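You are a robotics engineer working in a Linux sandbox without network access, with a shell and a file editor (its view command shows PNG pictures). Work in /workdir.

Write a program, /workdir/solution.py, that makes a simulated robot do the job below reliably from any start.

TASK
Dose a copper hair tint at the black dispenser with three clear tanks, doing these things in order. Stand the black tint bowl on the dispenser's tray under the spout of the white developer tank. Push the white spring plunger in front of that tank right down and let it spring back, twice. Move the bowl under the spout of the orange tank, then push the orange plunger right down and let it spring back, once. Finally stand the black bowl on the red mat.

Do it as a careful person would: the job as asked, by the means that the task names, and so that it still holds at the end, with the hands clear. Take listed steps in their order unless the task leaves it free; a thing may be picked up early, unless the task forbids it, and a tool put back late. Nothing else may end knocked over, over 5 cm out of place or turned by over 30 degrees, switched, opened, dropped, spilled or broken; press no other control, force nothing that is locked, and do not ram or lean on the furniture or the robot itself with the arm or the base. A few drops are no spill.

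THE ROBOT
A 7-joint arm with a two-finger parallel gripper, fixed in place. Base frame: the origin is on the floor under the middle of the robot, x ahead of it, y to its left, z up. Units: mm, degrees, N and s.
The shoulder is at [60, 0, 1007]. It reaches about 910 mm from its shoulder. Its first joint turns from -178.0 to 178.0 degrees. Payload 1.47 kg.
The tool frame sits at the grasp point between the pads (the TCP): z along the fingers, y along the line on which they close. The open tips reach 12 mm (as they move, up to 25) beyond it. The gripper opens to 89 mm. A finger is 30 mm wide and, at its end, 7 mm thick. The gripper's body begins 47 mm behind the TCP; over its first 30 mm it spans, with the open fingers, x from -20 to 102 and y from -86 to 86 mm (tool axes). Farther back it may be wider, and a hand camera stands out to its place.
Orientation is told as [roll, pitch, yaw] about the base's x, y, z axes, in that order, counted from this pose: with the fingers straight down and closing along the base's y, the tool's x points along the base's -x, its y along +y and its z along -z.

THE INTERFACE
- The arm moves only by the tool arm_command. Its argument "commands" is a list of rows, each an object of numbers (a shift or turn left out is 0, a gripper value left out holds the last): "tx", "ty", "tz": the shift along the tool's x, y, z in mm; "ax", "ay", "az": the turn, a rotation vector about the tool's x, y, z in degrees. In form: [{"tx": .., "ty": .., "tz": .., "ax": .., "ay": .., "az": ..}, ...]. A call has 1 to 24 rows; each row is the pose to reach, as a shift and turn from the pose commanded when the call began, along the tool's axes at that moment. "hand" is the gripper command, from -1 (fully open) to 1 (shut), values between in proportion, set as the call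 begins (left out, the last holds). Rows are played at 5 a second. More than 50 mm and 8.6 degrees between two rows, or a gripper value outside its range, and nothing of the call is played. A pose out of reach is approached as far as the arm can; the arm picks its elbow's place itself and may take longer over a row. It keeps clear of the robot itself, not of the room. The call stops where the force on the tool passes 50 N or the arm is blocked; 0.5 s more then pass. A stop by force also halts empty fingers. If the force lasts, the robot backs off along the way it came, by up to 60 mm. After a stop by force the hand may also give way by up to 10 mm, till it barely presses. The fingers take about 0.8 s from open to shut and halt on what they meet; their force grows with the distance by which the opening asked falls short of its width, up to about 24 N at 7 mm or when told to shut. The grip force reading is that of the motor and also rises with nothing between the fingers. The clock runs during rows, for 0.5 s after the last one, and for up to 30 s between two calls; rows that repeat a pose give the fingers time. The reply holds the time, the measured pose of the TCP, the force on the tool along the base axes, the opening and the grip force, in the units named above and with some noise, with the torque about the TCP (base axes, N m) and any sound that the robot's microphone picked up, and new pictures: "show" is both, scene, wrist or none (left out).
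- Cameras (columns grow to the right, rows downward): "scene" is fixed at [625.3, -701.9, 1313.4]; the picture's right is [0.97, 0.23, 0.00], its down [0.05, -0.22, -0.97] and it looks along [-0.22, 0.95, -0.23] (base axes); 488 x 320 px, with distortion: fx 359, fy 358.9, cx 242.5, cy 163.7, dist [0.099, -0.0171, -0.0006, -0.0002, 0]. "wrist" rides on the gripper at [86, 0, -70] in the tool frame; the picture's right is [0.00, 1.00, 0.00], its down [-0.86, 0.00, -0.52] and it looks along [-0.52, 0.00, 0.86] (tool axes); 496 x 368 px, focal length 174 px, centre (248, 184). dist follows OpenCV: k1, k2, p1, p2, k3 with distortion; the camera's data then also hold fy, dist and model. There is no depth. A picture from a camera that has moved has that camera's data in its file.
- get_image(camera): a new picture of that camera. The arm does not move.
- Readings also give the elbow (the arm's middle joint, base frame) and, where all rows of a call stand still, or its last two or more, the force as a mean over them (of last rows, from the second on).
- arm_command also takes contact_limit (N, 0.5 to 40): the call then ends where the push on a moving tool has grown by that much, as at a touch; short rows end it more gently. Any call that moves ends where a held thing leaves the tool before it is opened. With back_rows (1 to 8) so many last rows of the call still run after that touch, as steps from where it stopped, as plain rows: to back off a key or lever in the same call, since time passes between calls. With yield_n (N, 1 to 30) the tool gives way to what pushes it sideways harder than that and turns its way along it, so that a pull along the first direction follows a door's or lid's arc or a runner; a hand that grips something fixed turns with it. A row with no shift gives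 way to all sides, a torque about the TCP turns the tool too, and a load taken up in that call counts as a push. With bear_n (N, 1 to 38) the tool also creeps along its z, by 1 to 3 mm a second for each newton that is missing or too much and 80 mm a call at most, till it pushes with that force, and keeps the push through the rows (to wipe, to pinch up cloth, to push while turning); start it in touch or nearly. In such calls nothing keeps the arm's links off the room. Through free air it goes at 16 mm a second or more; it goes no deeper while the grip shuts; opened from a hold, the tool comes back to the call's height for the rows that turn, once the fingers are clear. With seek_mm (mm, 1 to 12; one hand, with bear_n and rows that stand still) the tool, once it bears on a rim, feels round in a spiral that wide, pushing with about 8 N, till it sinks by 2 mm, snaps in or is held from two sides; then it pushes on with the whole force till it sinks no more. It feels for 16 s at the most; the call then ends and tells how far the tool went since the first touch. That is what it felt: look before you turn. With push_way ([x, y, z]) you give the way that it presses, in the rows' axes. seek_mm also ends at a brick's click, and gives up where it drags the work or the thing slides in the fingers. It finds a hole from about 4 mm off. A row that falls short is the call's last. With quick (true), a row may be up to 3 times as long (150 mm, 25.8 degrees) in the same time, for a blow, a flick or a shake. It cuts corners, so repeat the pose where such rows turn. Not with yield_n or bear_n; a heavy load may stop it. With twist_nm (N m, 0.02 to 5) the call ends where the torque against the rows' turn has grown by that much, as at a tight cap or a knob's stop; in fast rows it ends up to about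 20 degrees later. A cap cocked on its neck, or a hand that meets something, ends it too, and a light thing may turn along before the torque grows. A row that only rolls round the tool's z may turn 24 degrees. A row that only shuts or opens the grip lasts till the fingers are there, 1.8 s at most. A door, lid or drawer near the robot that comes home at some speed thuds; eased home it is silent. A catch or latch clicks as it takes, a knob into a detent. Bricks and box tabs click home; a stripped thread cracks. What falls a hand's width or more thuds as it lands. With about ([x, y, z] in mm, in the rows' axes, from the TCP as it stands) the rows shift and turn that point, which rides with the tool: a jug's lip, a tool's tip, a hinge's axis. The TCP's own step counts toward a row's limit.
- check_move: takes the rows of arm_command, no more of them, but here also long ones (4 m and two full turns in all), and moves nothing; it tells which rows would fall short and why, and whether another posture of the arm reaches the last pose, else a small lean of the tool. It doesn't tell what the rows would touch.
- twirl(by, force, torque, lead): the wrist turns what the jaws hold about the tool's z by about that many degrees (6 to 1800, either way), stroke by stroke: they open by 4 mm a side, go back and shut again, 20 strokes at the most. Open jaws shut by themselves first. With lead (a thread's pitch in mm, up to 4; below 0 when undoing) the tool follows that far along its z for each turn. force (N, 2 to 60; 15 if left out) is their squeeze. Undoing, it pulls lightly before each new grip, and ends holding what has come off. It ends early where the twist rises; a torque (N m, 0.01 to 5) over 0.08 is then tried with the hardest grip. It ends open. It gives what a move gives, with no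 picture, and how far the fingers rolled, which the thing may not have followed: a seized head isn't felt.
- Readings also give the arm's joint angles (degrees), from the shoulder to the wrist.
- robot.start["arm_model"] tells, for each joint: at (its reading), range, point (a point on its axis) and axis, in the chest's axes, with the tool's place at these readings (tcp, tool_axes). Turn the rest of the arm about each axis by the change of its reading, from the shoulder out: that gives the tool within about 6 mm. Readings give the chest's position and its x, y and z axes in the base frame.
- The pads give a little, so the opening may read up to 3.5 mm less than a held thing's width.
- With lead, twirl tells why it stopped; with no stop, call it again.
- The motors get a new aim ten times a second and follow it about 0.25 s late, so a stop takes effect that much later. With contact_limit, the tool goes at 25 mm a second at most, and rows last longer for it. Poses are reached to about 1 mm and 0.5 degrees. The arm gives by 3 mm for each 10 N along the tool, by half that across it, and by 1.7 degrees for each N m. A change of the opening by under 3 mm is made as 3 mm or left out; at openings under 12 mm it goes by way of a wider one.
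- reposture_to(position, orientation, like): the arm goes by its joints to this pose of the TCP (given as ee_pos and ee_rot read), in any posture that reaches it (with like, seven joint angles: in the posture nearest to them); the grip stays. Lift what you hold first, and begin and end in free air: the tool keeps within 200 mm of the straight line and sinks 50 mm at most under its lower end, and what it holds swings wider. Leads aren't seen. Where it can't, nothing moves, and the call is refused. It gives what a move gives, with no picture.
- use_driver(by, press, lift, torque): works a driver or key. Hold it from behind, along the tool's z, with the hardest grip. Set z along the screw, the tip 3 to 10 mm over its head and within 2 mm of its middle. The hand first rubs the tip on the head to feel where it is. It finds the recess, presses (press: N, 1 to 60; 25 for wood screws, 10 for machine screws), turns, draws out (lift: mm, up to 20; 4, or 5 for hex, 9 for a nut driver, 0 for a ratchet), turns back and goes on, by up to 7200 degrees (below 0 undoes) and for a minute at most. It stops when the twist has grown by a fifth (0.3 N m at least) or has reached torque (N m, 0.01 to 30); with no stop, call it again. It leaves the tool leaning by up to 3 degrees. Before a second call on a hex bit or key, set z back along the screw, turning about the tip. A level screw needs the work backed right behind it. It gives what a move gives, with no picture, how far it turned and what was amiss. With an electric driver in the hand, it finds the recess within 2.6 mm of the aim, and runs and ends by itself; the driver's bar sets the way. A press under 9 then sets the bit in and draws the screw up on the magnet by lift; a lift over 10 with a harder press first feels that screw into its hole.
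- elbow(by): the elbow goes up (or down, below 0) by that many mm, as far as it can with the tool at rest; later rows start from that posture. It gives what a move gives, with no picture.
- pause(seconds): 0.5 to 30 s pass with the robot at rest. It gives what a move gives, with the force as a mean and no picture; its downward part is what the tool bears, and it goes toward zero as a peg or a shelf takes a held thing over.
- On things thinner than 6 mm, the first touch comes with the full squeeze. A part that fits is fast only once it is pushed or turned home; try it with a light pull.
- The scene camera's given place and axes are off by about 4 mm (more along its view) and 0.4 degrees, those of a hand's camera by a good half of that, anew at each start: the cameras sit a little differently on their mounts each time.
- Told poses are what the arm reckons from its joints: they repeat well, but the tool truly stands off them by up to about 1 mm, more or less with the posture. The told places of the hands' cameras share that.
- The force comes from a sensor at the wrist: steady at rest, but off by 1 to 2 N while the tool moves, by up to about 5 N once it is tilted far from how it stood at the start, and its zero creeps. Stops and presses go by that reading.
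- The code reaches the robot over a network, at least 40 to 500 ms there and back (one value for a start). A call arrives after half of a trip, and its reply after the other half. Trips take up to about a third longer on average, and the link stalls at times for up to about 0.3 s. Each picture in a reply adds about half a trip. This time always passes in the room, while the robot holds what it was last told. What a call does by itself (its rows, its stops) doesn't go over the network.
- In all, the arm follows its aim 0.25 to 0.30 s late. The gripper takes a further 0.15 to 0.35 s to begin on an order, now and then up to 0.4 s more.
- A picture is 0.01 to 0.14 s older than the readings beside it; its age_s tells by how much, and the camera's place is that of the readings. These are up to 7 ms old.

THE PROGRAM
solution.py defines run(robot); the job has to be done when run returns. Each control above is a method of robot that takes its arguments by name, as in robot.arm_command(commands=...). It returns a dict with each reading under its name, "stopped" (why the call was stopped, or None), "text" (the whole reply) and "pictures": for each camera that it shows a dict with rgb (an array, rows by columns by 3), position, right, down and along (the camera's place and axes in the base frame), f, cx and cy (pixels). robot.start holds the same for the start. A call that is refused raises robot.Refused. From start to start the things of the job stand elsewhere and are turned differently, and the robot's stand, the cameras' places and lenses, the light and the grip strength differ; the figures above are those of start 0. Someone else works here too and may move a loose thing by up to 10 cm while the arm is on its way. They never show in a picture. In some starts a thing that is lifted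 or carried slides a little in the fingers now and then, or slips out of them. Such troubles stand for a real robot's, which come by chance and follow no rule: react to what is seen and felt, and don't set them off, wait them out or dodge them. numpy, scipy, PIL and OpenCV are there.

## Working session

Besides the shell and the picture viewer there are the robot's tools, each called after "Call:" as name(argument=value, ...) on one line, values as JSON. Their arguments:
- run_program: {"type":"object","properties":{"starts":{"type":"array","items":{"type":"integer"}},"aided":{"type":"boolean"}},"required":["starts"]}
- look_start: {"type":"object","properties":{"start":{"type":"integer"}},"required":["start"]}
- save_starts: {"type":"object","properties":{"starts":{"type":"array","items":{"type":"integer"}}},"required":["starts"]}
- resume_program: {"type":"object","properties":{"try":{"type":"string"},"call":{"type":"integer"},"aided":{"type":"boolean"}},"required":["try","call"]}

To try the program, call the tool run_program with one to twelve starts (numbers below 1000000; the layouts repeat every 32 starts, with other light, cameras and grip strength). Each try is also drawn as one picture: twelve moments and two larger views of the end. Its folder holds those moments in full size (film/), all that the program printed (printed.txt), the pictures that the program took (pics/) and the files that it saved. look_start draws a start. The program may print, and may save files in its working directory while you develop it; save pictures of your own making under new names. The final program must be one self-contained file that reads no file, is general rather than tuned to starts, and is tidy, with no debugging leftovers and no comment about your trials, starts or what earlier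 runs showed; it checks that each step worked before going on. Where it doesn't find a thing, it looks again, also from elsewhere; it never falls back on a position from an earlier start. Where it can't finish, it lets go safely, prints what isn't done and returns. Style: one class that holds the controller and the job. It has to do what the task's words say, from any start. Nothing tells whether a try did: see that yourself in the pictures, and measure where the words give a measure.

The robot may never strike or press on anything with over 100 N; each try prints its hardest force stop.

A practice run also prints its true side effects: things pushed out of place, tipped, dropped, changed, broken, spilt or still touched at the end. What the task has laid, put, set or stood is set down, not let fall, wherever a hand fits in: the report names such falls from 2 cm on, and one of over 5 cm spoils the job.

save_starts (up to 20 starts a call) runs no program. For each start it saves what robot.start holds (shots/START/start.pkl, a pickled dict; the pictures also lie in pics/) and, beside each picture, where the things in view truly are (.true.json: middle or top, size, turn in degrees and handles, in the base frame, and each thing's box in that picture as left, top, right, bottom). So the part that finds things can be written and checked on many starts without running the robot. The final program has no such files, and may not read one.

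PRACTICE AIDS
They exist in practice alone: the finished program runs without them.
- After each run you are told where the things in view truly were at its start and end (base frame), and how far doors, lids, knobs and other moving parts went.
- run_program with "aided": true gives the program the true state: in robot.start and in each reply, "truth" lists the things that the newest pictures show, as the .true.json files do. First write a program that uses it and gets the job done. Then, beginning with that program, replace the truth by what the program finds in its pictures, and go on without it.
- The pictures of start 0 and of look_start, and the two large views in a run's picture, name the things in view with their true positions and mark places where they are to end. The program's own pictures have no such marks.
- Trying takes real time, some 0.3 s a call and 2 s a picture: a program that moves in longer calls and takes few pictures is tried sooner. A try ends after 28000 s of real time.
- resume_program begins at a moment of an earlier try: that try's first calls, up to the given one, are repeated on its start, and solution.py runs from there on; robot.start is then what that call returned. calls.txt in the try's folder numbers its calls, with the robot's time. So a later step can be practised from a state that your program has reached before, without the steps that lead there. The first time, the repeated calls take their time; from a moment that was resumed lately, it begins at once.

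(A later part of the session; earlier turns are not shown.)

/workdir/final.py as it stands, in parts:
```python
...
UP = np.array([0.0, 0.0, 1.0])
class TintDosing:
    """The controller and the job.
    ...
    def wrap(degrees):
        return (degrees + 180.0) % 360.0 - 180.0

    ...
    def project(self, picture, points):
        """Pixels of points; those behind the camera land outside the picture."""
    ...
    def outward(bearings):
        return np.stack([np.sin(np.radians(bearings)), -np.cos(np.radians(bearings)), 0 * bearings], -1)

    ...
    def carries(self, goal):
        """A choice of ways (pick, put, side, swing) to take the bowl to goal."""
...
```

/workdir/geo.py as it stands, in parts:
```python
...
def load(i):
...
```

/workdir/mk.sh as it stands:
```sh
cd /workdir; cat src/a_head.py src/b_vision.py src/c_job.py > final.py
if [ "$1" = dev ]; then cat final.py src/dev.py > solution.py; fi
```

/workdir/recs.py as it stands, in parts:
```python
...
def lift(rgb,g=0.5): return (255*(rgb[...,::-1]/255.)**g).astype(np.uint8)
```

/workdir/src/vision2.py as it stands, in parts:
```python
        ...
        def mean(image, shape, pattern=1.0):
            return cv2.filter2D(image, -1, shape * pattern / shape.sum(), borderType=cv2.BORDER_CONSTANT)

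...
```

```bash
cd /workdir; cat src/b_vision.py
```

```text
    # ---- pictures

    def view(self):
        """The newest wrist picture, with the state of the hand that shows in it."""
        return dict(self.reply["pictures"]["wrist"], tool=self.measured(), opening=self.reply["opening"])

    def look(self, show="wrist"):
        """A new wrist picture, taken at rest."""
        self.play([], 1, 1, show=show)
        return self.view()

    def look_at(self, target, back, height, side):
        """A wrist picture of a place from in front and above, with the hand to one side; None if out of reach."""
        options, routes = list(product((-90, 0, 90), (back, 0.65 * back), (40, 65, 90, 115))), []
        for aside, away, roll in options:
            along = np.array([-aside, away, -height]) / np.linalg.norm([aside, away, height])
            right = np.cross(along, UP) / np.linalg.norm(along[:2])
            turn = Rotation.from_rotvec(side * roll * along, degrees=True).as_matrix()
            camera = self.pose(np.add(target, [aside, -away, height]),
                               turn @ np.stack([right, np.cross(along, right), along], 1))
            routes.append([camera @ np.linalg.inv(self.mount)])
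        self.fingers(0)
        costs = [(abs(aside) + back - away) / 600 + abs(roll - 90) / 150 for aside, away, roll in options]
        return None if self.go(routes, costs) is None else self.look()

    def survey(self, side):
        """A wrist picture of the dispenser and the counter in front of it."""
        return self.look_at([90, -130, 950], 150, 310, side)

    def camera(self, picture):
        """Pose of a picture's camera in the dispenser's frame."""
        turn = np.stack([picture["right"], picture["down"], picture["along"]], 1)
        return np.linalg.inv(self.station) @ self.pose(picture["position"], turn) @ self.trim

    def project(self, picture, points):
        """Pixels of points; those behind the camera land outside the picture."""
        camera = self.camera(picture)
        local = (points - camera[:3, 3]) @ camera[:3, :3]
        flat = local[..., :2] / np.maximum(local[..., 2:], 1.0)
        spread = np.minimum((flat ** 2).sum(-1, keepdims=True), 2.0)
        k1, k2 = picture.get("dist", (0.0, 0.0))[:2]
        pixels = flat * (1 + k1 * spread + k2 * spread ** 2) * picture["f"] + [picture["cx"], picture["cy"]] - 0.5
        return np.where(local[..., 2:] > 1.0, np.clip(pixels, -9999, 9999), -9999)

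    @staticmethod
    def sample(image, pixels):
        pixels = pixels.astype(np.float32)
        return cv2.remap(image, pixels[..., 0], pixels[..., 1], cv2.INTER_LINEAR)

    @staticmethod
    def sheet(xs, ys, height):
        """A level grid of points, indexed by y and x."""
        return np.stack(np.meshgrid(xs, ys, [height]), -1)[:, :, 0]

    @staticmethod
    def outward(bearings):
        return np.stack([np.sin(np.radians(bearings)), -np.cos(np.radians(bearings)), 0 * bearings], -1)

    @staticmethod
    def colours(picture):
        """Maps of each pixel's tone, and of how dark, orange and red it is (0 to 1)."""
        rgb = cv2.GaussianBlur(picture["rgb"].astype(np.float32), (0, 0), 0.7) + 4
        red, green, blue = np.moveaxis(rgb, 2, 0)
        bright = rgb.max(2) / np.percentile(rgb.max(2), 80)
        lit = np.clip(bright * 6 - 2.4, 0, 1)
        redder = (red - green) / red
        return {"tone": np.sqrt(bright), "dark": (1 - lit) * np.clip(2.5 - (red - green) / 20, 0, 1),
                "orange": lit * np.clip(redder * 6 - 1.6, 0, 1) * np.clip((green - blue) / green * 5 - 0.5, 0, 1),
                "red": np.clip(redder * 8 - 1.2, 0, 1) * np.clip((blue - green) / red * 25 + 1.5, 0, 1) * (red > 60)}

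    @staticmethod
    def blocked(eye, points, boxes):
        """Whether a box lies between the eye and each point."""
        rays = points[..., None, :] - eye + 1e-6
        low, high = (boxes[:, 0] - eye) / rays, (boxes[:, 1] - eye) / rays
        enter, leave = np.minimum(low, high).max(-1), np.maximum(low, high).min(-1)
        return ((enter < leave) & (enter < 0.97) & (leave > 0)).any(-1)

    def visible(self, view, points):
        """Whether points lie in the picture with neither the hand nor the dispenser before them."""
        eye, tool = self.camera(view)[:3, 3], np.linalg.inv(self.station) @ view["tool"]
        half = view["opening"] / 2
        hand = np.array([[[-17, half - 2, -22], [17, half + 14, 27]], [[-16, half - 4, -45], [16, half + 34, -12]],
                         [[-25, -5, -200], [25, half + 58, -38]], [[-38, -5, -200], [38, 52, -80]]])
        local = (points - tool[:3, 3]) @ tool[:3, :3]
        local[..., 1] = np.abs(local[..., 1])
        pixels = self.project(view, points)
        return (((pixels > 3) & (pixels < np.array(view["rgb"].shape[1::-1]) - 4)).all(-1)
                & ~self.blocked((eye - tool[:3, 3]) @ tool[:3, :3], local, hand)
                & ~self.blocked(eye, points, self.ROOM[:2]))

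    def edges(self, view, points, along, lighter, reach):
        """The strongest edge within reach pixels across each model point: its pixel, normal and step.

        The edge runs along the given direction; lighter points to its lighter side, or is None for either.
        """
        at = self.project(view, points)
        way = self.project(view, points + along) - at
        way /= np.linalg.norm(way, axis=1, keepdims=True) + 1e-9
        normal = way[:, ::-1] * [1, -1]
        if lighter is not None:
            normal *= np.sign(((self.project(view, points + lighter) - at) * normal).sum(1, keepdims=True))
        steps, tone = np.arange(-reach - 1, reach + 1.1, 0.5), self.colours(view)["tone"]
        profile = np.mean([self.sample(tone, (at + side * way)[:, None] + steps[:, None] * normal[:, None])
                           for side in (-1.5, 0, 1.5)], 0)
        rise, steps = profile[:, 4:] - profile[:, :-4], steps[2:-2]
        rise = np.abs(rise) if lighter is None else rise
        weight = np.maximum(rise - 0.7 * rise.max(1, keepdims=True), 0)
        weight *= np.abs(steps - steps[rise.argmax(1), None]) <= 1.5
        offset = weight @ steps / (weight.sum(1) + 1e-9)
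        return at + offset[:, None] * normal, normal, rise.max(1) * self.visible(view, points)

    # ---- the dispenser

    def search_dispenser(self, picture, cell, reach, yaws):
        """Match (1 at best) and pose of the dispenser's colours, on a grid round the present frame."""
        marks = [("dark", self.TRAY, 2, [(x, y) for x in (-55, 72, 217, 345) for y in (-72, -20)]),
                 ("dark", self.COUNTER, -1.5, [(x, -102) for x in (-50, 72, 217, 340)] + [(385, -60)]),
                 ("dark", 1077, 1.5, [(x, y) for x in (-55, 72, 217, 345) for y in (-25, 10)]),
                 ("dark", 1055, 0.7, [(72, -41), (217, -41)]),
                 ("dark", 1055, -0.7, [(tank * self.PITCH + x, -41) for tank in range(3) for x in (-45, 45)]),
                 ("dark", 1150, -0.7, [(-20, 97), (20, 97)]),
                 ("orange", 1150, 1.5, [(125, 97), (165, 97), (145, 77), (145, 117)]),
                 ("orange", 1113, 0.5, [(145, 0)])]
        cells, margin = int(reach / cell), int(400 / cell) + 1
        grid, maps = cell * np.arange(-cells - margin, cells + margin + 1), self.colours(picture)
        layers = [self.sample(2 * maps[colour] - 1, self.project(picture, self.sheet(grid, grid, height)))
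                  * (weight / len(spots)) for colour, height, weight, spots in marks]
        found = []
        for yaw in yaws:
            turn = self.yawed([0, 0, 0], yaw)[:2, :2]
            match = sum(layer[j:j + 2 * cells + 1, i:i + 2 * cells + 1] for layer, mark in zip(layers, marks)
                        for i, j in np.rint(np.array(mark[3]) @ turn.T / cell).astype(int) + margin)
            j, i = np.unravel_index(match.argmax(), match.shape)
            found.append((match[j, i], grid[i + margin], grid[j + margin], yaw))
        match, x, y, yaw = max(found)
        return match / sum(abs(mark[2]) for mark in marks), self.station @ self.yawed([x, y, 0], yaw)

    def fit_dispenser(self, views):
        """Fit the frame and the wrist camera's mount to the labels' and the tray's edges; tells if they fit."""
        lines = [[(x, -83.6, 882), (1, 0, 0), (0, -1, 0)] for x in np.linspace(-55, 345, 14)]
        for side in (1, -1):
            lines += [[(145.5 + side * 219, y, 890), (0, 1, 0), (side, 0, 0)] for y in (-70, -55, -40, -25)]
            for tank in self.PITCH * np.arange(3):
                lines += [[(tank + x, -41, 1055.4 + side * 9.4), (1, 0, 0), (0, 0, -side)] for x in range(-48, 49, 24)]
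                lines += [[(tank + side * 55.5, -41, 1055.4 + z), (0, 0, 1), (-side, 0, 0)] for z in (-5, 0, 5)]
        points, along, lighter = np.array(lines, float).transpose(1, 0, 2)
        rough, values = self.station, np.zeros(9)

        def misses(values, found):
            self.station = rough @ self.yawed([values[0], values[1], 0], values[2])
            self.trim = self.pose(values[3:6], Rotation.from_rotvec(values[6:], degrees=True).as_matrix())
            across = [2 * ((self.project(view, points) - at) * normal).sum(1)[step > 0.06]
                      for view, (at, normal, step) in zip(views, found)]
            return np.concatenate(across + [values[3:6] / 2.5, values[6:] / 0.25])

        for reach in (9, 7, 4, 3, 2):
            found = [self.edges(view, points, along, lighter, reach) for view in views]
            values = least_squares(misses, values, loss="soft_l1", args=(found,)).x
            left = misses(values, found)[:-6]
        return (np.abs(left) < 2).sum() > 0.65 * max(60, sum(self.visible(view, points).sum() for view in views))

    def spot_dispenser(self):
        """Find the dispenser roughly, turning the arm aside for new pictures if need be."""
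        for turn in (0, 0, 35, -70, -35):
            if turn:
                joints = np.array(self.reply["joint angles"])
                self.travel([joints, joints + turn * np.eye(7)[0]])
            self.look("both")
            match, station = max((self.search_dispenser(picture, 12, 1200, range(0, 360, 3))
                                  for picture in self.reply["pictures"].values()), key=lambda found: found[0])
            if match > 0.68:
                self.station = station
                return
        raise RuntimeError("the dispenser wasn't found")

    def measure_dispenser(self):
        """Fit the dispenser's frame to wrist pictures from two sides, and give those pictures."""
        views = []
        for side in (1, -1, 1, -1):
            view = self.survey(side)
            if view is None:
                continue
            match, station = self.search_dispenser(view, 3, 90, range(-9, 10))
            if match > 0.6:
                self.station, self.doubt = station, 15.0
                views.append(view)
            if views and side < 0 and self.fit_dispenser(views[-2:]):
                self.doubt = 0.0
                return views[-2:]
        raise RuntimeError("the dispenser couldn't be measured")

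    # ---- the mat and the bowl

    def see_mat(self, view):
        """Take the mat's outline from a picture; tells whether it shows."""
        xs, ys = np.arange(-200.0, 520.0, 3.0), np.arange(-520.0, -20.0, 3.0)
        points = self.sheet(xs, ys, self.MAT)
        red = (self.sample(self.colours(view)["red"], self.project(view, points)) > 0.5) & self.visible(view, points)
        _, labels, stats, _ = cv2.connectedComponentsWithStats(
            cv2.morphologyEx(red.astype(np.uint8), cv2.MORPH_OPEN, np.ones((3, 3))))
        red = points[(labels > 0) & (stats[labels, cv2.CC_STAT_AREA] > 400), :2].astype(np.float32)
        if len(red) < 1500 or min(cv2.minAreaRect(red)[1]) < 3 * self.FOOT_R:
            return False
        self.mat = cv2.boxPoints(cv2.minAreaRect(red))
        return True

    def on_mat(self, place):
        """How far a place lies within the mat's outline."""
        return -np.inf if self.mat is None else cv2.pointPolygonTest(self.mat, (float(place[0]), float(place[1])), True)

    def standing(self, place):
        """The place at the level of what bears a bowl there."""
        on_tray = -73 < place[0] < 363 and place[1] > -84
        return np.array([*place[:2], self.TRAY if on_tray else self.MAT if self.on_mat(place) > 0 else self.COUNTER])

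    def search_rim(self, view, points):
        """How well the rim of a dark bowl fits round each point of a grid 2 mm wide: long arcs count most."""
        pixels, maps = self.project(view, points), self.colours(view)
        seen = cv2.erode(self.visible(view, points).astype(np.float32), np.ones((3, 3)))
        tone = self.sample(maps["tone"], pixels)
        dx, dy = cv2.Sobel(tone, -1, 1, 0) * seen, cv2.Sobel(tone, -1, 0, 1) * seen
        xx, yy, xy = (cv2.GaussianBlur(image, (0, 0), 0.5) for image in (dx * dx, dy * dy, dx * dy))
        marks = []
        for x, y, _ in self.outward(np.arange(0, 360, 5)).tolist():
            fit = np.maximum((xx - yy) * (x * x - y * y) + 4 * xy * x * y, 0) / (xx + yy + 0.05 ** 2)
            shift = np.array([[1, 0, -self.RIM_R / 2 * x], [0, 1, -self.RIM_R / 2 * y]])
            marks.append(cv2.warpAffine(fit ** 3 + 0.2 * (1 - seen), shift, seen.shape[::-1]))
        arcs = uniform_filter1d(marks, 6, axis=0, mode="wrap")
        rim = np.cbrt((arcs * np.roll(arcs, 6, 0) * np.roll(arcs, -6, 0)).mean(0))
        wall = np.abs(np.hypot(*np.mgrid[-56:57:2, -56:57:2]) - 52) < 4
        dark, shown = (cv2.filter2D(image, -1, wall / wall.sum())
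                       for image in (seen * self.sample(maps["dark"], pixels), seen))
        return rim * np.clip(dark / (shown + 0.02) / 0.55, 0, 1) * (shown > 0.45)

    def fit_rim(self, view, foot):
        """Refine the bowl's place by its rim's edges; those on the bowl's outline count most."""
        out = self.outward(np.arange(0, 360, 5))
        rim, level = self.RIM_R * out + self.RIM_H * UP, foot[2]

        def misses(foot, at, normal, weight):
            return np.append(weight * ((self.project(view, foot + rim) - at) * normal).sum(1), foot[2] - level)

        for reach in (3, 2):
            at, normal, step = self.edges(view, foot + rim, np.cross(UP, out), None, reach)
            outline = ((self.camera(view)[:3, 3] - foot - rim) * (out - 0.3 * UP)).sum(1) < 0
            weight = np.clip(step / 0.1, 0, 1) * np.where(outline, 2.0, 0.7)
            foot = least_squares(misses, foot, loss="soft_l1", args=(at, normal, weight)).x
        return self.standing(foot)

    def see_tab(self, view, trust):
        """The bearing of the bowl's handle: a dark tab that stands out from what lies beside it."""
        bearings, maps = np.arange(-180, 180, 2), self.colours(view)
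        out = self.outward(bearings)[:, None]
        strips = [self.bowl + (self.RIM_H - 4) * UP + np.arange(68, 87, 3)[:, None] * out + aside * np.cross(UP, out)
                  for aside in (-15, -5, 5, 15)]
        tone = [self.sample(maps["tone"], self.project(view, strip)).mean(1) for strip in strips]
        dark = self.sample(maps["dark"], self.project(view, (strips[1] + strips[2]) / 2)).mean(1)
        left, right, within = np.abs(tone[0] - tone[1]), np.abs(tone[3] - tone[2]), np.abs(tone[1] - tone[2])
        match = dark * np.sqrt(left * right) / (np.sqrt(left * right) + within + 0.15)
        match = np.where(np.mean(self.visible(view, np.array(strips)), (0, 2)) > 0.8, match, 0.25)
        if self.tab is not None:
            match += trust * np.exp(-(self.wrap(bearings - self.tab) / 20) ** 2)
        return bearings[uniform_filter1d(match, 3, mode="wrap").argmax()]

    def see_bowl(self, view):
        """Take the bowl's place and its handle's bearing from a picture; tells whether it shows clearly."""
        places, matches = [], []
        for level, near, far in ((self.COUNTER + 3, -400, -80), (self.TRAY, -130, 40)):
            points = self.sheet(np.arange(-180.0, 480.0, 2.0), np.arange(near - 64.0, far + 64.0, 2.0), level + self.RIM_H)
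            matches.append(self.search_rim(view, points)[32:-32, 32:-32].ravel())
            places.append(points[32:-32, 32:-32].reshape(-1, 3) - self.RIM_H * UP)
        places, matches = np.concatenate(places), np.concatenate(matches)
        expected = np.zeros(len(places), bool) if self.bowl is None else self.apart(places.T, self.bowl) < 12
        matches = matches + 0.06 * expected
        best = matches.argmax()
        rival = matches[self.apart(places.T, places[best]) > 30].max()
        if matches[best] < max(0.46, rival + 0.06):
            return False
        self.bowl = self.fit_rim(view, self.standing(places[best]))
        self.tab = self.see_tab(view, 0.4 if expected[best] else 0.1)
        return True

    def find_bowl(self):
        """See the bowl from where the hand is, or else from elsewhere."""
        if self.see_bowl(self.look()):
            return
        places = [] if self.bowl is None else [self.bowl]
        for place, side in product(places + [[40, -260, 0], [70, -40, 0], [220, -200, 0]], (1, -1)):
            view = self.look_at([place[0] + 50 * side, place[1], self.TRAY + self.RIM_H], 150, 210, side)
            if view is not None and self.see_bowl(view):
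                return
        raise RuntimeError("the bowl wasn't found")
```

```bash
cd /workdir; cat src/c_job.py
```

```text
    # ---- carrying the bowl

    def grip(self, foot, bearing, side, swing):
        """The tool's pose that pinches the wall of a bowl at foot, swung to one side in the wall's plane."""
        slope, swing = np.radians([self.WALL_SLOPE, swing])
        out, along = np.array([0.0, -1.0, 0.0]), np.array([side, 0.0, 0.0])
        wall = out * np.sin(slope) + UP * np.cos(slope)
        z = along * np.sin(swing) - wall * np.cos(swing)
        x = along * np.cos(swing) + wall * np.sin(swing)
        place = (self.RIM_R - 2) * out + (self.RIM_H + 1) * UP - 3 * along
        return self.yawed(foot, bearing) @ self.pose(place, np.stack([x, np.cross(z, x), z], 1))

    def approach(self, grip, foot):
        """The way to a grip: a lookout, a pose before the dispenser's head, one just off the rim, the grip."""
        backed = self.shifted(grip, -52 * grip[:3, 2])
        clear = self.shifted(backed, [0, np.clip(-110 - foot[1], -55, 0), 8])
        return [self.shifted(clear, [*(-70 * grip[:2, 2]), 62]), clear, backed, grip]

    def route(self, foot, goal, pick, put, side, swing):
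        """All poses of a carry: four up to the grip, four just above the tray's level, four from the release on."""
        level = max(foot[2], goal[2]) + 8
        lane = -30 if foot[2] == goal[2] == self.TRAY else -135
        stops = [(foot[0], foot[1], pick), (foot[0], min(foot[1], lane), pick),
                 (goal[0], min(goal[1], lane), put), (goal[0], goal[1], put)]
        return (self.approach(self.grip(foot, pick, side, swing), foot)
                + [self.grip([x, y, level], bearing, side, swing) for x, y, bearing in stops]
                + self.approach(self.grip(goal, put, side, swing), goal)[::-1])

    def spot(self, tank):
        """Where the bowl stands under a tank's spout."""
        return np.array([tank * self.PITCH, -4.0, self.TRAY])

    def handle_fits(self, goal, pick, put, side, margin):
        """Whether the bowl's handle keeps off the fingers and, on the tray, off the dispenser's column."""
        from_fingers = side * self.wrap(self.tab - pick)
        return not (-48 - margin < from_fingers < 38 + margin
                    or goal[2] == self.TRAY and abs(self.wrap(self.tab - pick + put)) > 165 - margin)

    def carries(self, goal):
        """A choice of ways (pick, put, side, swing) to take the bowl to goal."""
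        ways = []
        for bearing, side, swing in self.holds if goal[2] == self.TRAY else self.HOLDS:
            for pick in bearing + np.arange(-160, 161, 20):
                if self.passes(self.approach(self.grip(self.bowl, pick, side, swing), self.bowl)):
                    puts = [bearing] if goal[2] == self.TRAY else pick + np.arange(-90, 91, 30)
                    ways += [(pick, put, side, swing) for put in puts if self.handle_fits(goal, pick, put, side, 12)]
        return [ways[number] for number in np.random.default_rng(0).permutation(len(ways))[:200]]

    def holding(self):
        return 3 < self.reply["opening"] < 20

    def reach_bowl(self, goal):
        """Bring the open fingers round the bowl's wall, looking again on the way: the carry's route, or None."""
        ways = self.carries(goal)
        number = self.go([self.route(self.bowl, goal, *way) for way in ways], [abs(way[0] - way[1]) / 600 for way in ways])
        if number is None:
            raise RuntimeError("the arm has no way to carry the bowl")
        way, planned = ways[number], self.bowl
        self.fingers(self.OPENING)
        self.find_bowl()
        route = self.route(self.bowl, goal, *way)
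        if (self.apart(self.bowl, planned) > 12 or self.gap(self.here(), route[0])[0] > 25
                or not self.handle_fits(goal, *way[:3], 0)):
            return None
        planned = self.bowl
        if self.move(route[1:3], step=20) and self.see_bowl(self.look()) and self.apart(self.bowl, planned) < 8:
            route = self.route(self.bowl, goal, *way)
            if self.move(route[2:4], step=8, contact_limit=5):
                return route
            self.move(route[2:3], step=10)
        self.move(route[1::-1], step=20)
        return None

    def carry(self, goal):
        """One try at carrying the bowl to goal, low and level. After a slip or a bump it is set down where it is."""
        route = self.reach_bowl(goal)
        if route is None:
            return
        self.fingers(0)
        if self.holding():
            in_hand = np.linalg.solve(self.here(), self.yawed(self.bowl, self.tab))
            legs = [(route[4:5], {"step": 6}), (route[5:7], {"step": 14}), (route[7:8], {"step": 10, "contact_limit": 5})]
            all(self.move(poses, **options) and self.holding() for poses, options in legs)
            bowl = self.here() @ in_hand
            self.bowl, self.tab = self.standing(bowl[:3, 3]), np.degrees(np.arctan2(bowl[1, 0], bowl[0, 0]))
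            if self.holding():
                self.play([self.shifted(self.here(), (self.bowl[2] - bowl[2, 3] - 8) * UP)], 2, 0, contact_limit=3)
        self.let_go()

    def let_go(self):
        """Open the fingers and draw them out of the bowl."""
        self.fingers(self.OPENING)
        away = self.approach(self.here(), self.bowl)
        if not (self.move(away[2:3], step=12, settle=0) and self.move(away[1::-1], step=20)):
            self.move([self.shifted(self.here(), [0, -40, 5])], step=10)

    def stand_bowl(self, goal, tolerance):
        """Carry the bowl until it is seen standing at goal."""
        for _ in range(10):
            if self.apart(self.bowl, goal) < tolerance:
                self.find_bowl()
                if self.apart(self.bowl, goal) < tolerance:
                    return
            self.carry(goal)
        raise RuntimeError("the bowl couldn't be brought to its place")

    # ---- pushing a plunger

    def touch(self, tank, lean, bearing, roll):
        """The tool's pose with the lowest part of the shut fingertips on the middle of a plunger's cap."""
        turn = Rotation.from_euler("ZXZ", [bearing, 180 + lean, roll], degrees=True).as_matrix()
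        corners = np.array(list(product((-15, 15), (-7, 7), (25,)))) @ turn.T
        lowest = corners[corners[:, 2] < corners[:, 2].min() + 0.5].mean(0)
        return self.pose([tank * self.PITCH, 0, self.CAP_TOP] - lowest, turn)

    def stroke(self, touch):
        """Push a plunger to its stop and let it spring back; tells whether it dosed."""
        if not self.move([self.shifted(touch, 10 * UP)], step=15, settle=3):
            return False
        idle, depth, clicked = self.reply["wrist_force"][2], self.STROKE + 4, False
        for _ in range(8):
            free = self.play([self.shifted(touch, -depth * UP)], 6, 2)
            push, sunk = self.reply["wrist_force"][2] - idle, (touch - self.here())[2, 3]
            clicked = clicked or "click" in self.reply["text"]
            if not free or push > 19 or sunk > self.STROKE + 10:
                break
            depth += max(3, 0.4 * (22 - push))
        self.move([self.shifted(touch, 14 * UP)], step=9, settle=4)
        bottomed = push > 15 and abs(sunk - self.STROKE) < 7
        if clicked and not bottomed:
            raise RuntimeError("a plunger dosed, but wasn't felt to reach its stop")
        return bottomed

    def press(self, tank, strokes):
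        """Make strokes with a tank's plunger; tells how many were made."""
        options = list(product((15, 30, 45), range(-70, 71, 35), range(0, 360, 45)))
        touches = [self.touch(tank, *option) for option in options]
        routes = [[self.shifted(touch, shift) for shift in ([0, -80, 30], [0, 0, 30], [0, 0, -self.STROKE])]
                  for touch in touches]
        self.fingers(0)
        number = self.go(routes, [lean / 120 for lean, _, _ in options])
        if number is None:
            raise RuntimeError("the arm has no way to the plunger")
        made = 0
        try:
            if self.move(routes[number][:2]):
                while made < strokes and self.stroke(touches[number]):
                    made += 1
        finally:
            self.move(routes[number][1::-1])
        return made

    # ---- the job

    def get_bearings(self):
        """Find the dispenser, the mat and the bowl, and the holds with which the arm gets from spout to spout."""
        self.spot_dispenser()
        views = self.measure_dispenser()
        any(self.see_mat(view) for view in views[::-1])
        if not any([self.see_bowl(view) for view in views]):
            self.find_bowl()
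        _, owner, worst = self.rate([self.route(self.spot(0), self.spot(1), hold[0], *hold) for hold in self.HOLDS])
        if len(owner):
            self.holds = [self.HOLDS[number] for number in np.unique(owner[worst >= min(0.5, 0.7 * worst.max())])]

    def dose(self, tank, strokes):
        """Stand the bowl under a tank's spout and work its plunger."""
        for _ in range(3):
            self.stand_bowl(self.spot(tank), 10)
            strokes -= self.press(tank, strokes)
            if not strokes:
                return
            self.measure_dispenser()
        raise RuntimeError("the plunger couldn't be pushed down")

    def serve(self):
        """Stand the bowl on the mat and check it from above, with the hand clear."""
        for _ in range(4):
            for side in (1, -1, 1):
                view = self.survey(side)
                if view is not None and self.see_mat(view):
                    break
            else:
                raise RuntimeError("the mat wasn't found")
            self.see_bowl(view)
            if self.on_mat(self.bowl) > self.FOOT_R + 8:
                return
            x, y = self.mat.mean(0)
            self.stand_bowl(np.array([x, max(y, -300), self.MAT]), 20)
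        raise RuntimeError("the bowl doesn't stand on the mat")

    def run(self):
        steps = [("finding the dispenser and the bowl", self.get_bearings),
                 ("two strokes of developer into the bowl", lambda: self.dose(0, 2)),
                 ("one stroke of copper tint into the bowl", lambda: self.dose(1, 1)),
                 ("standing the bowl on the mat", self.serve)]
        for number, (_, step) in enumerate(steps):
            try:
                step()
            except (RuntimeError, self.robot.Refused) as trouble:
                if self.holding():
                    self.play([self.shifted(self.here(), -30 * UP)], 2, 0, contact_limit=3)
                    self.let_go()
                print(f"Stopped: {trouble}. Not done: {'; '.join(name for name, _ in steps[number:])}.")
                return
        print("The tint is dosed and the bowl stands on the mat.")


def run(robot):
    TintDosing(robot).run()
```

```bash
cd /workdir; cat aided.py | head -120; cat recs.py; cat t_sim.py; cat t_bowl.py; ls runs runs/005_* | head -60
```

```text
    GRIPS = [(side * bearing, side, swing) for side in (1, -1) for bearing, swing in ((17, 50), (27, 48), (35, 48))]

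    def truth(self):
        th={}
        for t in self.reply.get('truth') or []:
            if t['name']=='tint bowl' and np.linalg.norm((np.linalg.inv(self.station)@np.r_[t['centre'],1])[:2])>600 and hasattr(self,'ok'): continue
            th.setdefault(t['name'],t)
        return th

    def find_bowl(self, show='wrist'):
        if show: self.reply = self.robot.get_image(camera=show) if False else self.reply
        b=self.truth()['tint bowl'];inv=np.linalg.inv(self.station)
        tab=b['yaw']-np.degrees(np.arctan2(self.station[1,0],self.station[0,0]))
        c=(inv@np.r_[b['centre'],1])[:3]-15*np.array([np.cos(np.radians(tab)),np.sin(np.radians(tab)),0]);c[2]=b['foot_top_z'][0]
        print('      bowl','%.1f %.1f'%tuple(c[:2]),'z',np.mean(b['foot_top_z'])-25.5,'tab',round(self.wrap(tab+90)),'tilt',b['tilt'])
        return c,self.wrap(tab+90)

    def backed(self, grip):
        return self.shifted(grip, -45 * grip[:3, 2])

    def overlook(self, grip, foot):
        return self.shifted(self.backed(grip), [0, min(0, -70 - foot[1]), 70])

    def route(self, foot, pick, goal, put, side, swing):
        a, b = self.grip(foot, pick, side, swing), self.grip(goal, put, side, swing)
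        level = max(foot[2], goal[2]) + 7
        out = 0 if abs(self.wrap(pick - put)) < 10 else -130
        return [self.overlook(a, foot), self.backed(a), a,
                self.grip([foot[0], foot[1], level], pick, side, swing),
                self.grip([foot[0], min(foot[1], out), level], pick, side, swing),
                self.grip([goal[0], min(goal[1], out), level], put, side, swing),
                self.grip([goal[0], goal[1], level], put, side, swing), b, self.backed(b), self.overlook(b, goal)]

    def carry(self, foot, tab, goal):
        options=[]
        for bearing, side, swing in self.grips:
            picks=[bearing] if foot[1]>-100 else bearing+np.arange(-150,151,15)
            for pick in picks:
                puts=[bearing] if goal[1]>-100 else bearing+np.arange(-120,121,15)
                for put in puts:
                    if -75<side*self.wrap(tab-pick)<50: continue
                    if goal[1]>-100 and abs(self.wrap(tab-pick+put))>150: continue
                    options.append((pick,put,side,swing))
        k=self.choose([self.route(foot,a,goal,b,s,w) for a,b,s,w in options],[abs(a-b)/600 for a,b,s,w in options])
        pick,put,side,swing=options[k[0]]
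        print('plan',options[k[0]],self.dbg)
        self.travel(k[1])
        self.tag='overlook';self.fingers(34,show='both')
        foot,tab=self.find_bowl()
        self.SLOPE={18:20,20:16,16:18}[self.SLOPE];print('slope',self.SLOPE)
        r=self.route(foot,pick,goal,put,side,swing)
        self.tag='backed';self.move([r[1]],settle=1,show='wrist');self.find_bowl()
        self.tag='around';self.move([r[2]],step=8,contact_limit=6,settle=1,show='wrist');self.find_bowl()
        self.tag='shut';self.fingers(0,show='wrist');self.find_bowl()
        self.tag='lifted';self.move([r[3]],step=6,settle=4,show='wrist');self.find_bowl()
        self.tag='carried';self.move(r[4:6],step=15,turn=4,settle=1,show='wrist');self.find_bowl()
        self.tag='over';self.move(r[6:7],step=15,turn=4,settle=3,show='wrist');self.find_bowl()
        self.tag='down';self.move([self.shifted(r[7],-6*UP)],step=2,contact_limit=3)
        self.tag='open';self.fingers(34,show='wrist');self.find_bowl()
        self.tag='backed2';self.move(r[8:9],step=12,settle=1,show='wrist')
        self.tag='overlook2';self.move(r[9:],settle=1,show='both')
        self.used=(put,side,swing)
        return self.find_bowl()

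    def press(self, x, times):
        put,side,swing=self.used
        turn=self.grip([0,0,0],put,side,swing)[:3,:3]
        corners=np.array([[a,b,25] for a in (-15,15) for b in (-7,7)])@turn.T
        low=corners[np.argmin(corners[:,2])]
        touch=self.pose(np.array([x,0,self.CAP_TOP])-low,turn)
        r=[self.shifted(touch,[0,-110,30]),self.shifted(touch,[0,0,30]),self.shifted(touch,[0,0,-24])]
        self.tag='prepress'
        self.move(r[:1],hand=1,settle=1,show='wrist')
        self.tag='hover'
        self.move(r[1:2],settle=1,show='wrist')
        for i in range(times):
            self.move([self.shifted(touch,[0,0,6])],settle=1)
            self.tag='pressed'
            self.move([self.shifted(touch,[0,0,-55])],step=3,contact_limit=18,show='wrist')
            print([ (t['name'],t['now']) for t in self.reply.get('truth') or [] if 'pump' in t['name']])
            self.move([self.shifted(touch,[0,0,10])],step=8,settle=4)
        self.move(r[1::-1],settle=1)

    def view(self, eye, target, roll):
        along=np.subtract(target,eye)/np.linalg.norm(np.subtract(target,eye))
        right=np.cross(along,UP);right/=np.linalg.norm(right)
        down=np.cross(along,right)
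        camera=self.pose(eye,Rotation.from_rotvec(along*roll,degrees=True).as_matrix()@np.stack([right,down,along],1))
        p=self.robot.start['pictures']['wrist']
        mount=np.linalg.inv(self.first)@self.pose(p['position'],np.stack([p['right'],p['down'],p['along']],1))
        mount[:3,:3]=Rotation.from_matrix(mount[:3,:3]).as_matrix()
        return camera@np.linalg.inv(mount)

    def survey(self):
        for sign in (1,-1):
            opts=[(x,y,sign*roll) for x in (0,90,180) for y in (-220,-280) for roll in (40,65,90,115)]
            k=self.choose([[self.view([x,y,1260],[90,-130,950],roll)] for x,y,roll in opts],[abs(x-90)/600+abs(abs(r)-90)/150+abs(y+280)/600 for x,y,r in opts])
            print('survey',k and opts[k[0]],self.dbg)
            if k:
                self.travel(k[1]);self.tag='survey';self.fingers(0,show='both')

    def run(self):
        th=self.truth()
        R=self.yawed([0,0,0],th['heat mat']['yaw'])[:3,:3]
        o=(np.array(th['cream developer pump']['centre'])+np.array(th['copper tint pump']['centre'])-R@[145,0,0])/2;o[2]=0
        self.station=self.pose(o,R);self.ok=1
        self.first=self.aim;self.survey()
        A,B=np.array([0,-4,892.]),np.array([145,-4,892.])
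        self.grips=[]
        for g in self.GRIPS:
            if self.choose([self.route(A,g[0],B,*g)],[0]) and self.dbg[0]>0.4: self.grips.append(g)
        print(self.grips)
        b=self.carry(*self.find_bowl(),A)
        self.press(0,2)
        b=self.carry(*b,B)
        self.press(145,1)
        self.carry(*b,np.array([220,-236,887.]))


import pickle,glob,numpy as np,cv2
from geo import load
def recs(run):
    return [pickle.load(open(f,'rb')) for f in sorted(glob.glob(f'/workdir/runs/{run}/rec*.pkl'))]
def lift(rgb,g=0.5): return (255*(rgb[...,::-1]/255.)**g).astype(np.uint8)
import sys,time,numpy as np
from geo import load
import final
from final import TintDosing,UP
class Sim(TintDosing):
    def __init__(s,i,rng=None):
        st,th,R,o=load(i)
        class Rb: start=st;Refused=KeyError
        super().__init__(Rb);s.true=s.pose(o,R);s.q=np.array(st['joint angles']);s.log=[];s.reply=dict(st)
        b=th['tint bowl'] if np.linalg.norm((th['tint bowl']['centre']-o)[:2])<500 else None
        import json
        for c in('scene','wrist'):
            for t in json.load(open(f'shots/{i}/pics/000_{c}.true.json'))['things']:
                if t['name']=='tint bowl' and np.linalg.norm((t['centre']-o)[:2])<500: b=t
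        tab=b['yaw']-th['heat mat']['yaw'];c=R.T@(b['centre']-o)-15*np.array([np.cos(np.radians(tab)),np.sin(np.radians(tab)),0])
        s.b0=(np.array([c[0],c[1],880.]),tab+90)
        if rng is not None:
            while 1:
                d=rng.uniform(-100,100,2);p=s.b0[0]+[*d,0]
                if np.hypot(*d)<100 and p[0]>-60 and -335<p[1]<-130: break
            s.b0=(p,rng.uniform(-180,180))
    def measured(s):
        if not hasattr(s,'q'): return super().measured()
        return s.station@s.forward(s.q[None])[0][0]
    def sync(s): s.reply['joint angles']=s.q;s.aim=s.measured()
    def travel(s,way): s.q=way[-1];s.sync();s.log.append('T%d:%d'%(len(way)-1,sum(abs(a-b).max() for a,b in zip(way,way[1:]))));return True
    def play(s,poses,step,settle,**k):
        for p in poses:
            a=s.here()
            for g in s.between(a,p,int(max(s.gap(a,p)[0]/20,s.gap(a,p)[1]/5))+1):
                s.q=s.follow(s.q[None],g[None],3)[0];s.low=min(getattr(s,'low',1),s.comfort(s.q[None],g[None])[0])
        s.sync()
        if 'hand' in k: s.reply['opening']=8 if k['hand']==1 and getattr(s,'around',0) else (1-k['hand'])*44.5;s.around=0
        s.around=k.get('contact_limit')==5 and s.reply['opening']>30
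        return True
    def look(s,show=0): return 1
    def spot_dispenser(s): s.station=s.true
    def measure_dispenser(s):
        for side in(1,-1):
            if s.survey(side) is None: s.log.append('NOSURVEY')
            s.doubt=15
        s.doubt=0;s.bowl,s.tab=s.b0;return [1]
    def see_mat(s,v): s.mat=np.float32([[138,-91],[302,-91],[302,-381],[138,-381]]);return True
    def see_bowl(s,v): return True
    def stroke(s,t): s.move([s.shifted(t,-22*UP)]);s.move([s.shifted(t,14*UP)]);return True
    def go(s,routes,costs):
        t=time.time();n=super().go(routes,costs);s.tmax=max(getattr(s,'tmax',0),time.time()-t)
        if len(routes[0])>1 and n is not None:
            q=s.q;low=getattr(s,'low',1);s.low=1;s.play(routes[n],1,1);s.log.append('[%d c%.2f]'%(len(routes),s.low));s.q=q;s.low=low;s.sync()
            s.last=n
        return n
    def reach_bowl(s,goal):
        w=s.carries(goal);r=super().reach_bowl(goal);s.log.append(str(tuple(int(x) for x in w[s.last])).replace(' ',''));return r
if __name__=='__main__':
    rng=np.random.default_rng(int(sys.argv[3])) if len(sys.argv)>3 else None
    final.print=lambda m:out.append(m[:60] if m[0]=='S' else 'ok')
    for i in range(int(sys.argv[1]),int(sys.argv[2])):
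        out=[];s=Sim(i,rng);s.run();print(i,len(s.holds),' '.join(s.log),*out,'%.1fs'%s.tmax,flush=True)
import t_fit,time,sys
from t_fit import *
exec(open('core.py').read().replace('-70, -36, 1032], [360','-73, -41, 1032], [363')+open('src/vision.py').read()+open('src/vision2.py').read(),t_fit.__dict__)
def truebowl(r,T):
    B=[x for x in r['truth'] if x['name']=='tint bowl' and (T@np.r_[x['centre'],1])[0]<500]
    if not B: return None,None,None
    b=B[0];tab=b['yaw']+np.degrees(np.arctan2(T[1,0],T[0,0]))
    c=(T@np.r_[b['centre'],1])[:3]-15*np.array([np.cos(np.radians(tab)),np.sin(np.radians(tab)),0]);c[2]=np.mean(b['foot_top_z'])-25.5
    return c,(tab+90+180)%360-180,b['tilt']
if __name__=='__main__':
  res={}
  for s in (3,5,9,24,25,27,12):
    J,T=calib(s)
    for k,(t,r) in enumerate(recs(f'005_start{s}')[:17 if s==12 else 99]):
        c,tab,tilt=truebowl(r,T)
        if c is None or t in('pressed','lifted','carried','over','shut'): continue
        J.reply=r;v=J.view();t0=time.time();b=J.find_bowl(v)
        a=np.radians(np.arange(0,360,10));vis=J.visible(v,c+np.stack([60*np.cos(a),60*np.sin(a),51+0*a],1)).mean()
        e=(T@J.station@np.r_[b,1])[:3]-c
        res.setdefault((t,'tray' if c[1]>-80 else 'mat' if c[0]>150 else 'cnt'),[]).append((s,k,*J.q,vis,*e))
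  print(time.time()-t0)
  for k,v in res.items():
    v=np.array(v);bad=np.hypot(v[:,5],v[:,6])>8;g=v[~bad]
    print(k,len(v),*(['q %.2f-%.2f second %.2f vis %.2f-%.2f'%(g[:,2].min(),g[:,2].max(),g[:,3].max(),g[:,4].min(),g[:,4].max()),'xy max %.1f'%np.hypot(g[:,5],g[:,6]).max(),'z %.1f..%.1f'%(g[:,7].min(),g[:,7].max())] if len(g) else []),'BAD',[(int(b[0]),int(b[1]),round(float(b[2]),2),round(float(b[4]),2)) for b in v[bad]])
runs:
003_start0
004_start0
005_start1
005_start12
005_start24
005_start25
005_start27
005_start3
005_start5
005_start9

runs/005_start1:
calls.txt
film
film.png
pics
printed.txt
rec001.pkl
rec002.pkl
rec003.pkl
rec004.pkl
rec005.pkl
rec006.pkl
rec007.pkl
rec008.pkl
rec009.pkl
rec010.pkl
rec011.pkl
rec012.pkl
rec013.pkl
rec014.pkl
rec015.pkl
rec016.pkl
rec017.pkl
rec018.pkl
rec019.pkl
rec020.pkl
rec021.pkl
rec022.pkl
rec023.pkl
rec024.pkl
rec025.pkl
rec026.pkl
rec027.pkl
rec028.pkl
solution.py

runs/005_start12:
calls.txt
film
film.png
pics
printed.txt
rec001.pkl
rec002.pkl
rec003.pkl
rec004.pkl
rec005.pkl
rec006.pkl
```

```bash
cd /workdir; cat > src/dev.py <<'EOF'


import pickle, time, traceback
LOG = open("log.txt", "w")
def log(*a):
    print(*a, file=LOG, flush=True)

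class Proxy:
    def __init__(s, robot):
        s.r = robot; s.start = robot.start; s.Refused = robot.Refused; s.n = 0; s.job = None
    def __getattr__(s, name):
        f = getattr(s.r, name)
        def call(**k):
            s.n += 1
            try:
                r = f(**k)
            except s.Refused as e:
                log("   #%d %s REFUSED %s" % (s.n, name, str(e)[:200])); raise
            p = np.linalg.solve(s.job.station, [*r["ee_pos"], 1])[:3] if s.job else r["ee_pos"]
            known = ("clock", "ee_pos", "ee_rot", "wrist_", "opening", "finger_force", "joint angles", "elbow", "chest")
            extra = " | ".join(l for l in r["text"].splitlines() if not l.startswith(known) and "picture" not in l)
            log("   #%d t%.0f %s n%d %s -> %s F%s o%.1f %s" % (s.n, r["clock"], name[:3], len(k.get("commands", [])),
                {a: b for a, b in k.items() if a in ("hand", "contact_limit", "show")} or "", np.round(p, 1), np.round(r["wrist_force"], 1), r["opening"], extra[:230]))
            return r
        return call

class Dev(TintDosing):
    k = 0
    def keep(s, tag, view, **k):
        s.k += 1
        pickle.dump(dict(tag=tag, v=view, station=s.station, trim=s.trim, truth=s.reply.get("truth"), n=s.robot.n, **k), open("rec%03d.pkl" % s.k, "wb"))
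    def search_dispenser(s, *a):
        r = super().search_dispenser(*a); log("disp match %.2f" % r[0], np.round(r[1][:2, 3]), "%.1f" % np.degrees(np.arctan2(r[1][1, 0], r[1][0, 0]))); return r
    def fit_dispenser(s, views):
        r = super().fit_dispenser(views); log("fit", r, np.round(s.station[:2, 3], 1), "%.2f" % np.degrees(np.arctan2(s.station[1, 0], s.station[0, 0])), np.round(s.trim[:3, 3], 1))
        for v in views: s.keep("fit", v)
        return r
    def see_mat(s, view):
        r = super().see_mat(view); log("mat", r, None if s.mat is None else (np.round(s.mat.mean(0)), np.round(cv2.minAreaRect(s.mat)[1]))); s.keep("mat", view, ok=r, mat=s.mat); return r
    def search_rim(s, view, points):
        r = super().search_rim(view, points); m = r[32:-32, 32:-32]; s.sc.append("%.2f@%s" % (m.max(), points[32:-32, 32:-32].reshape(-1, 3)[m.argmax()][:2])); return r
    def see_bowl(s, view):
        s.sc = []; before = (s.bowl, s.tab); r = super().see_bowl(view)
        log("bowl rec%d" % (s.k + 1), r, s.sc, None if s.bowl is None else np.round(s.bowl, 1), s.tab, "was", None if before[0] is None else np.round(before[0], 1), before[1])
        s.keep("bowl", view, ok=r, bowl=s.bowl, tab=s.tab, before=before, mat=s.mat); return r
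    def go(s, routes, costs):
        t = time.process_time(); n = super().go(routes, costs); s.last = n; log("go", len(routes), n, "%.1fs" % (time.process_time() - t), np.round(s.reply["joint angles"])); return n
    def reach_bowl(s, goal):
        w = s.carries(goal); log("== carry to", goal, len(w)); s.last = None; s.first = True
        r = super().reach_bowl(goal); log("reach", r is not None); return r
    def press(s, tank, n):
        log("== press", tank, n); r = super().press(tank, n); log("pressed", r); return r
    def stroke(s, t):
        r = super().stroke(t); log("stroke", r); return r

def run(robot):
    p = Proxy(robot); j = Dev(p); p.job = j
    try:
        j.run()
    except Exception:
        traceback.print_exc(); log(traceback.format_exc())
    log("holds", j.holds)
    pickle.dump(dict(station=j.station), open("station.pkl", "wb"))
    print("clock", j.reply["clock"], "calls", p.n, "cpu %.0f" % time.process_time())
EOF
sh mk.sh dev
cat > t_see.py <<'EOF'
import pickle,numpy as np,time
from geo import load
from final import TintDosing
V=pickle.load(open('views.pkl','rb'))
st=load(0)[0]
class Rb: start=st
J=TintDosing(Rb)
res={}
for d in V:
    J.station,J.trim=d['station'],d['trim'];J.bowl=None;J.tab=None;J.mat=np.float32([[138,-91],[302,-91],[302,-381],[138,-381]])
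    c=d['c'];t0=time.time()
    ok=J.see_bowl(d['v']);dt=time.time()-t0
    e=np.hypot(*(J.bowl-c)[:2]) if ok else -1;te=abs(J.wrap(J.tab-d['tab'])) if ok else -1
    res.setdefault((d['t'],'tray' if c[1]>-80 else 'mat' if c[0]>150 else 'cnt'),[]).append((d['s'],d['k'],ok,e,te))
    if d['t']=='survey':
        J.mat=None;m=J.see_mat(d['v']);print('mat',d['s'],m,m and (J.mat.mean(0).round(),np.round(__import__('cv2').minAreaRect(J.mat)[1])))
print(dt)
for k,v in res.items():
    v=np.array(v,float);print(k,len(v),'ok',int(v[:,2].sum()),'err',np.sort(v[:,3])[-3:].round(1),'tab',np.sort(v[:,4])[-4:].round())
EOF
python t_see.py
```

```text
mat 3 True (array([ 220., -236.], dtype=float32), array([291., 162.]))
mat 3 True (array([ 218., -268.], dtype=float32), array([159., 228.]))
mat 5 True (array([ 220., -236.], dtype=float32), array([285., 162.]))
mat 5 False False
mat 9 True (array([ 220., -234.], dtype=float32), array([285., 162.]))
mat 9 True (array([ 218., -268.], dtype=float32), array([159., 222.]))
mat 24 True (array([ 220., -238.], dtype=float32), array([162., 288.]))
mat 24 True (array([ 214., -265.], dtype=float32), array([234., 150.]))
mat 25 True (array([ 220., -235.], dtype=float32), array([288., 162.]))
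mat 25 False False
mat 27 True (array([ 220., -235.], dtype=float32), array([288., 162.]))
mat 27 False False
mat 12 True (array([ 220., -236.], dtype=float32), array([291., 162.]))
mat 12 True (array([ 210., -270.], dtype=float32), array([141., 225.]))
0.4215211868286133
('survey', 'cnt') 14 ok 12 err [1.9 2.1 2.6] tab [  1.  25. 121. 123.]
('overlook', 'cnt') 7 ok 7 err [2.2 2.2 2.7] tab [  1.   1.   1. 116.]
('backed', 'cnt') 7 ok 7 err [1.6 2.5 2.7] tab [  1.   1.   2. 100.]
('backed2', 'tray') 13 ok 13 err [2.2 2.9 4.6] tab [ 47.  99. 104. 124.]
('overlook2', 'tray') 13 ok 13 err [2.3 3.9 4. ] tab [ 29.  93. 114. 160.]
('overlook', 'tray') 13 ok 13 err [2.4 4.2 4.6] tab [ 16.  19.  29. 158.]
('backed', 'tray') 12 ok 12 err [2.4 2.9 2.9] tab [ 45. 101. 102. 156.]
('backed2', 'mat') 6 ok 6 err [1.7 2.  2.2] tab [  1.   2.   2. 103.]
('overlook2', 'mat') 6 ok 6 err [1.7 1.9 2.6] tab [  0.   1.   1. 121.]
```

```bash
cd /workdir; cat > t_tab.py <<'EOF'
import pickle,numpy as np,time,cv2
from geo import load
from final import TintDosing,UP
from recs import lift
V=pickle.load(open('views.pkl','rb'))
st=load(0)[0]
class Rb: start=st
J=TintDosing(Rb)
ims=[]
for d in V:
    J.station,J.trim=d['station'],d['trim'];J.bowl=None;J.tab=None;J.mat=np.float32([[138,-91],[302,-91],[302,-381],[138,-381]])
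    c=d['c']
    if c[1]>-80: continue
    ok=J.see_bowl(d['v'])
    if not ok: continue
    te=abs(J.wrap(J.tab-d['tab']))
    if te>15:
        print(d['s'],d['k'],d['t'],c.round(),round(d['tab']),J.tab)
        im=lift(d['v']['rgb']).copy()
        for b,col in((d['tab'],(0,255,0)),(J.tab,(0,0,255))):
            p=J.project(d['v'],(J.bowl+46*UP+80*J.outward(np.array(b*1.0)))[None])[0]
            cv2.circle(im,tuple(int(x) for x in p),3,col,1)
        ims.append(im)
ims+=[ims[0]*0]*(-len(ims)%3)
cv2.imwrite('v/tab.png',np.vstack([np.hstack(ims[i:i+3]) for i in range(0,len(ims),3)]))
EOF
python t_tab.py
```

```text
3 0 survey [  38. -243.  880.] -99 -124
5 2 overlook [ -16. -239.  880.] 94 -22
5 3 backed [ -16. -239.  880.] 94 -6
5 36 backed2 [ 219. -234.  887.] 53 -50
5 37 overlook2 [ 219. -234.  887.] 53 -68
9 0 survey [   2. -291.  880.] -111 10
27 0 survey [   6. -217.  880.] -57 -180
```

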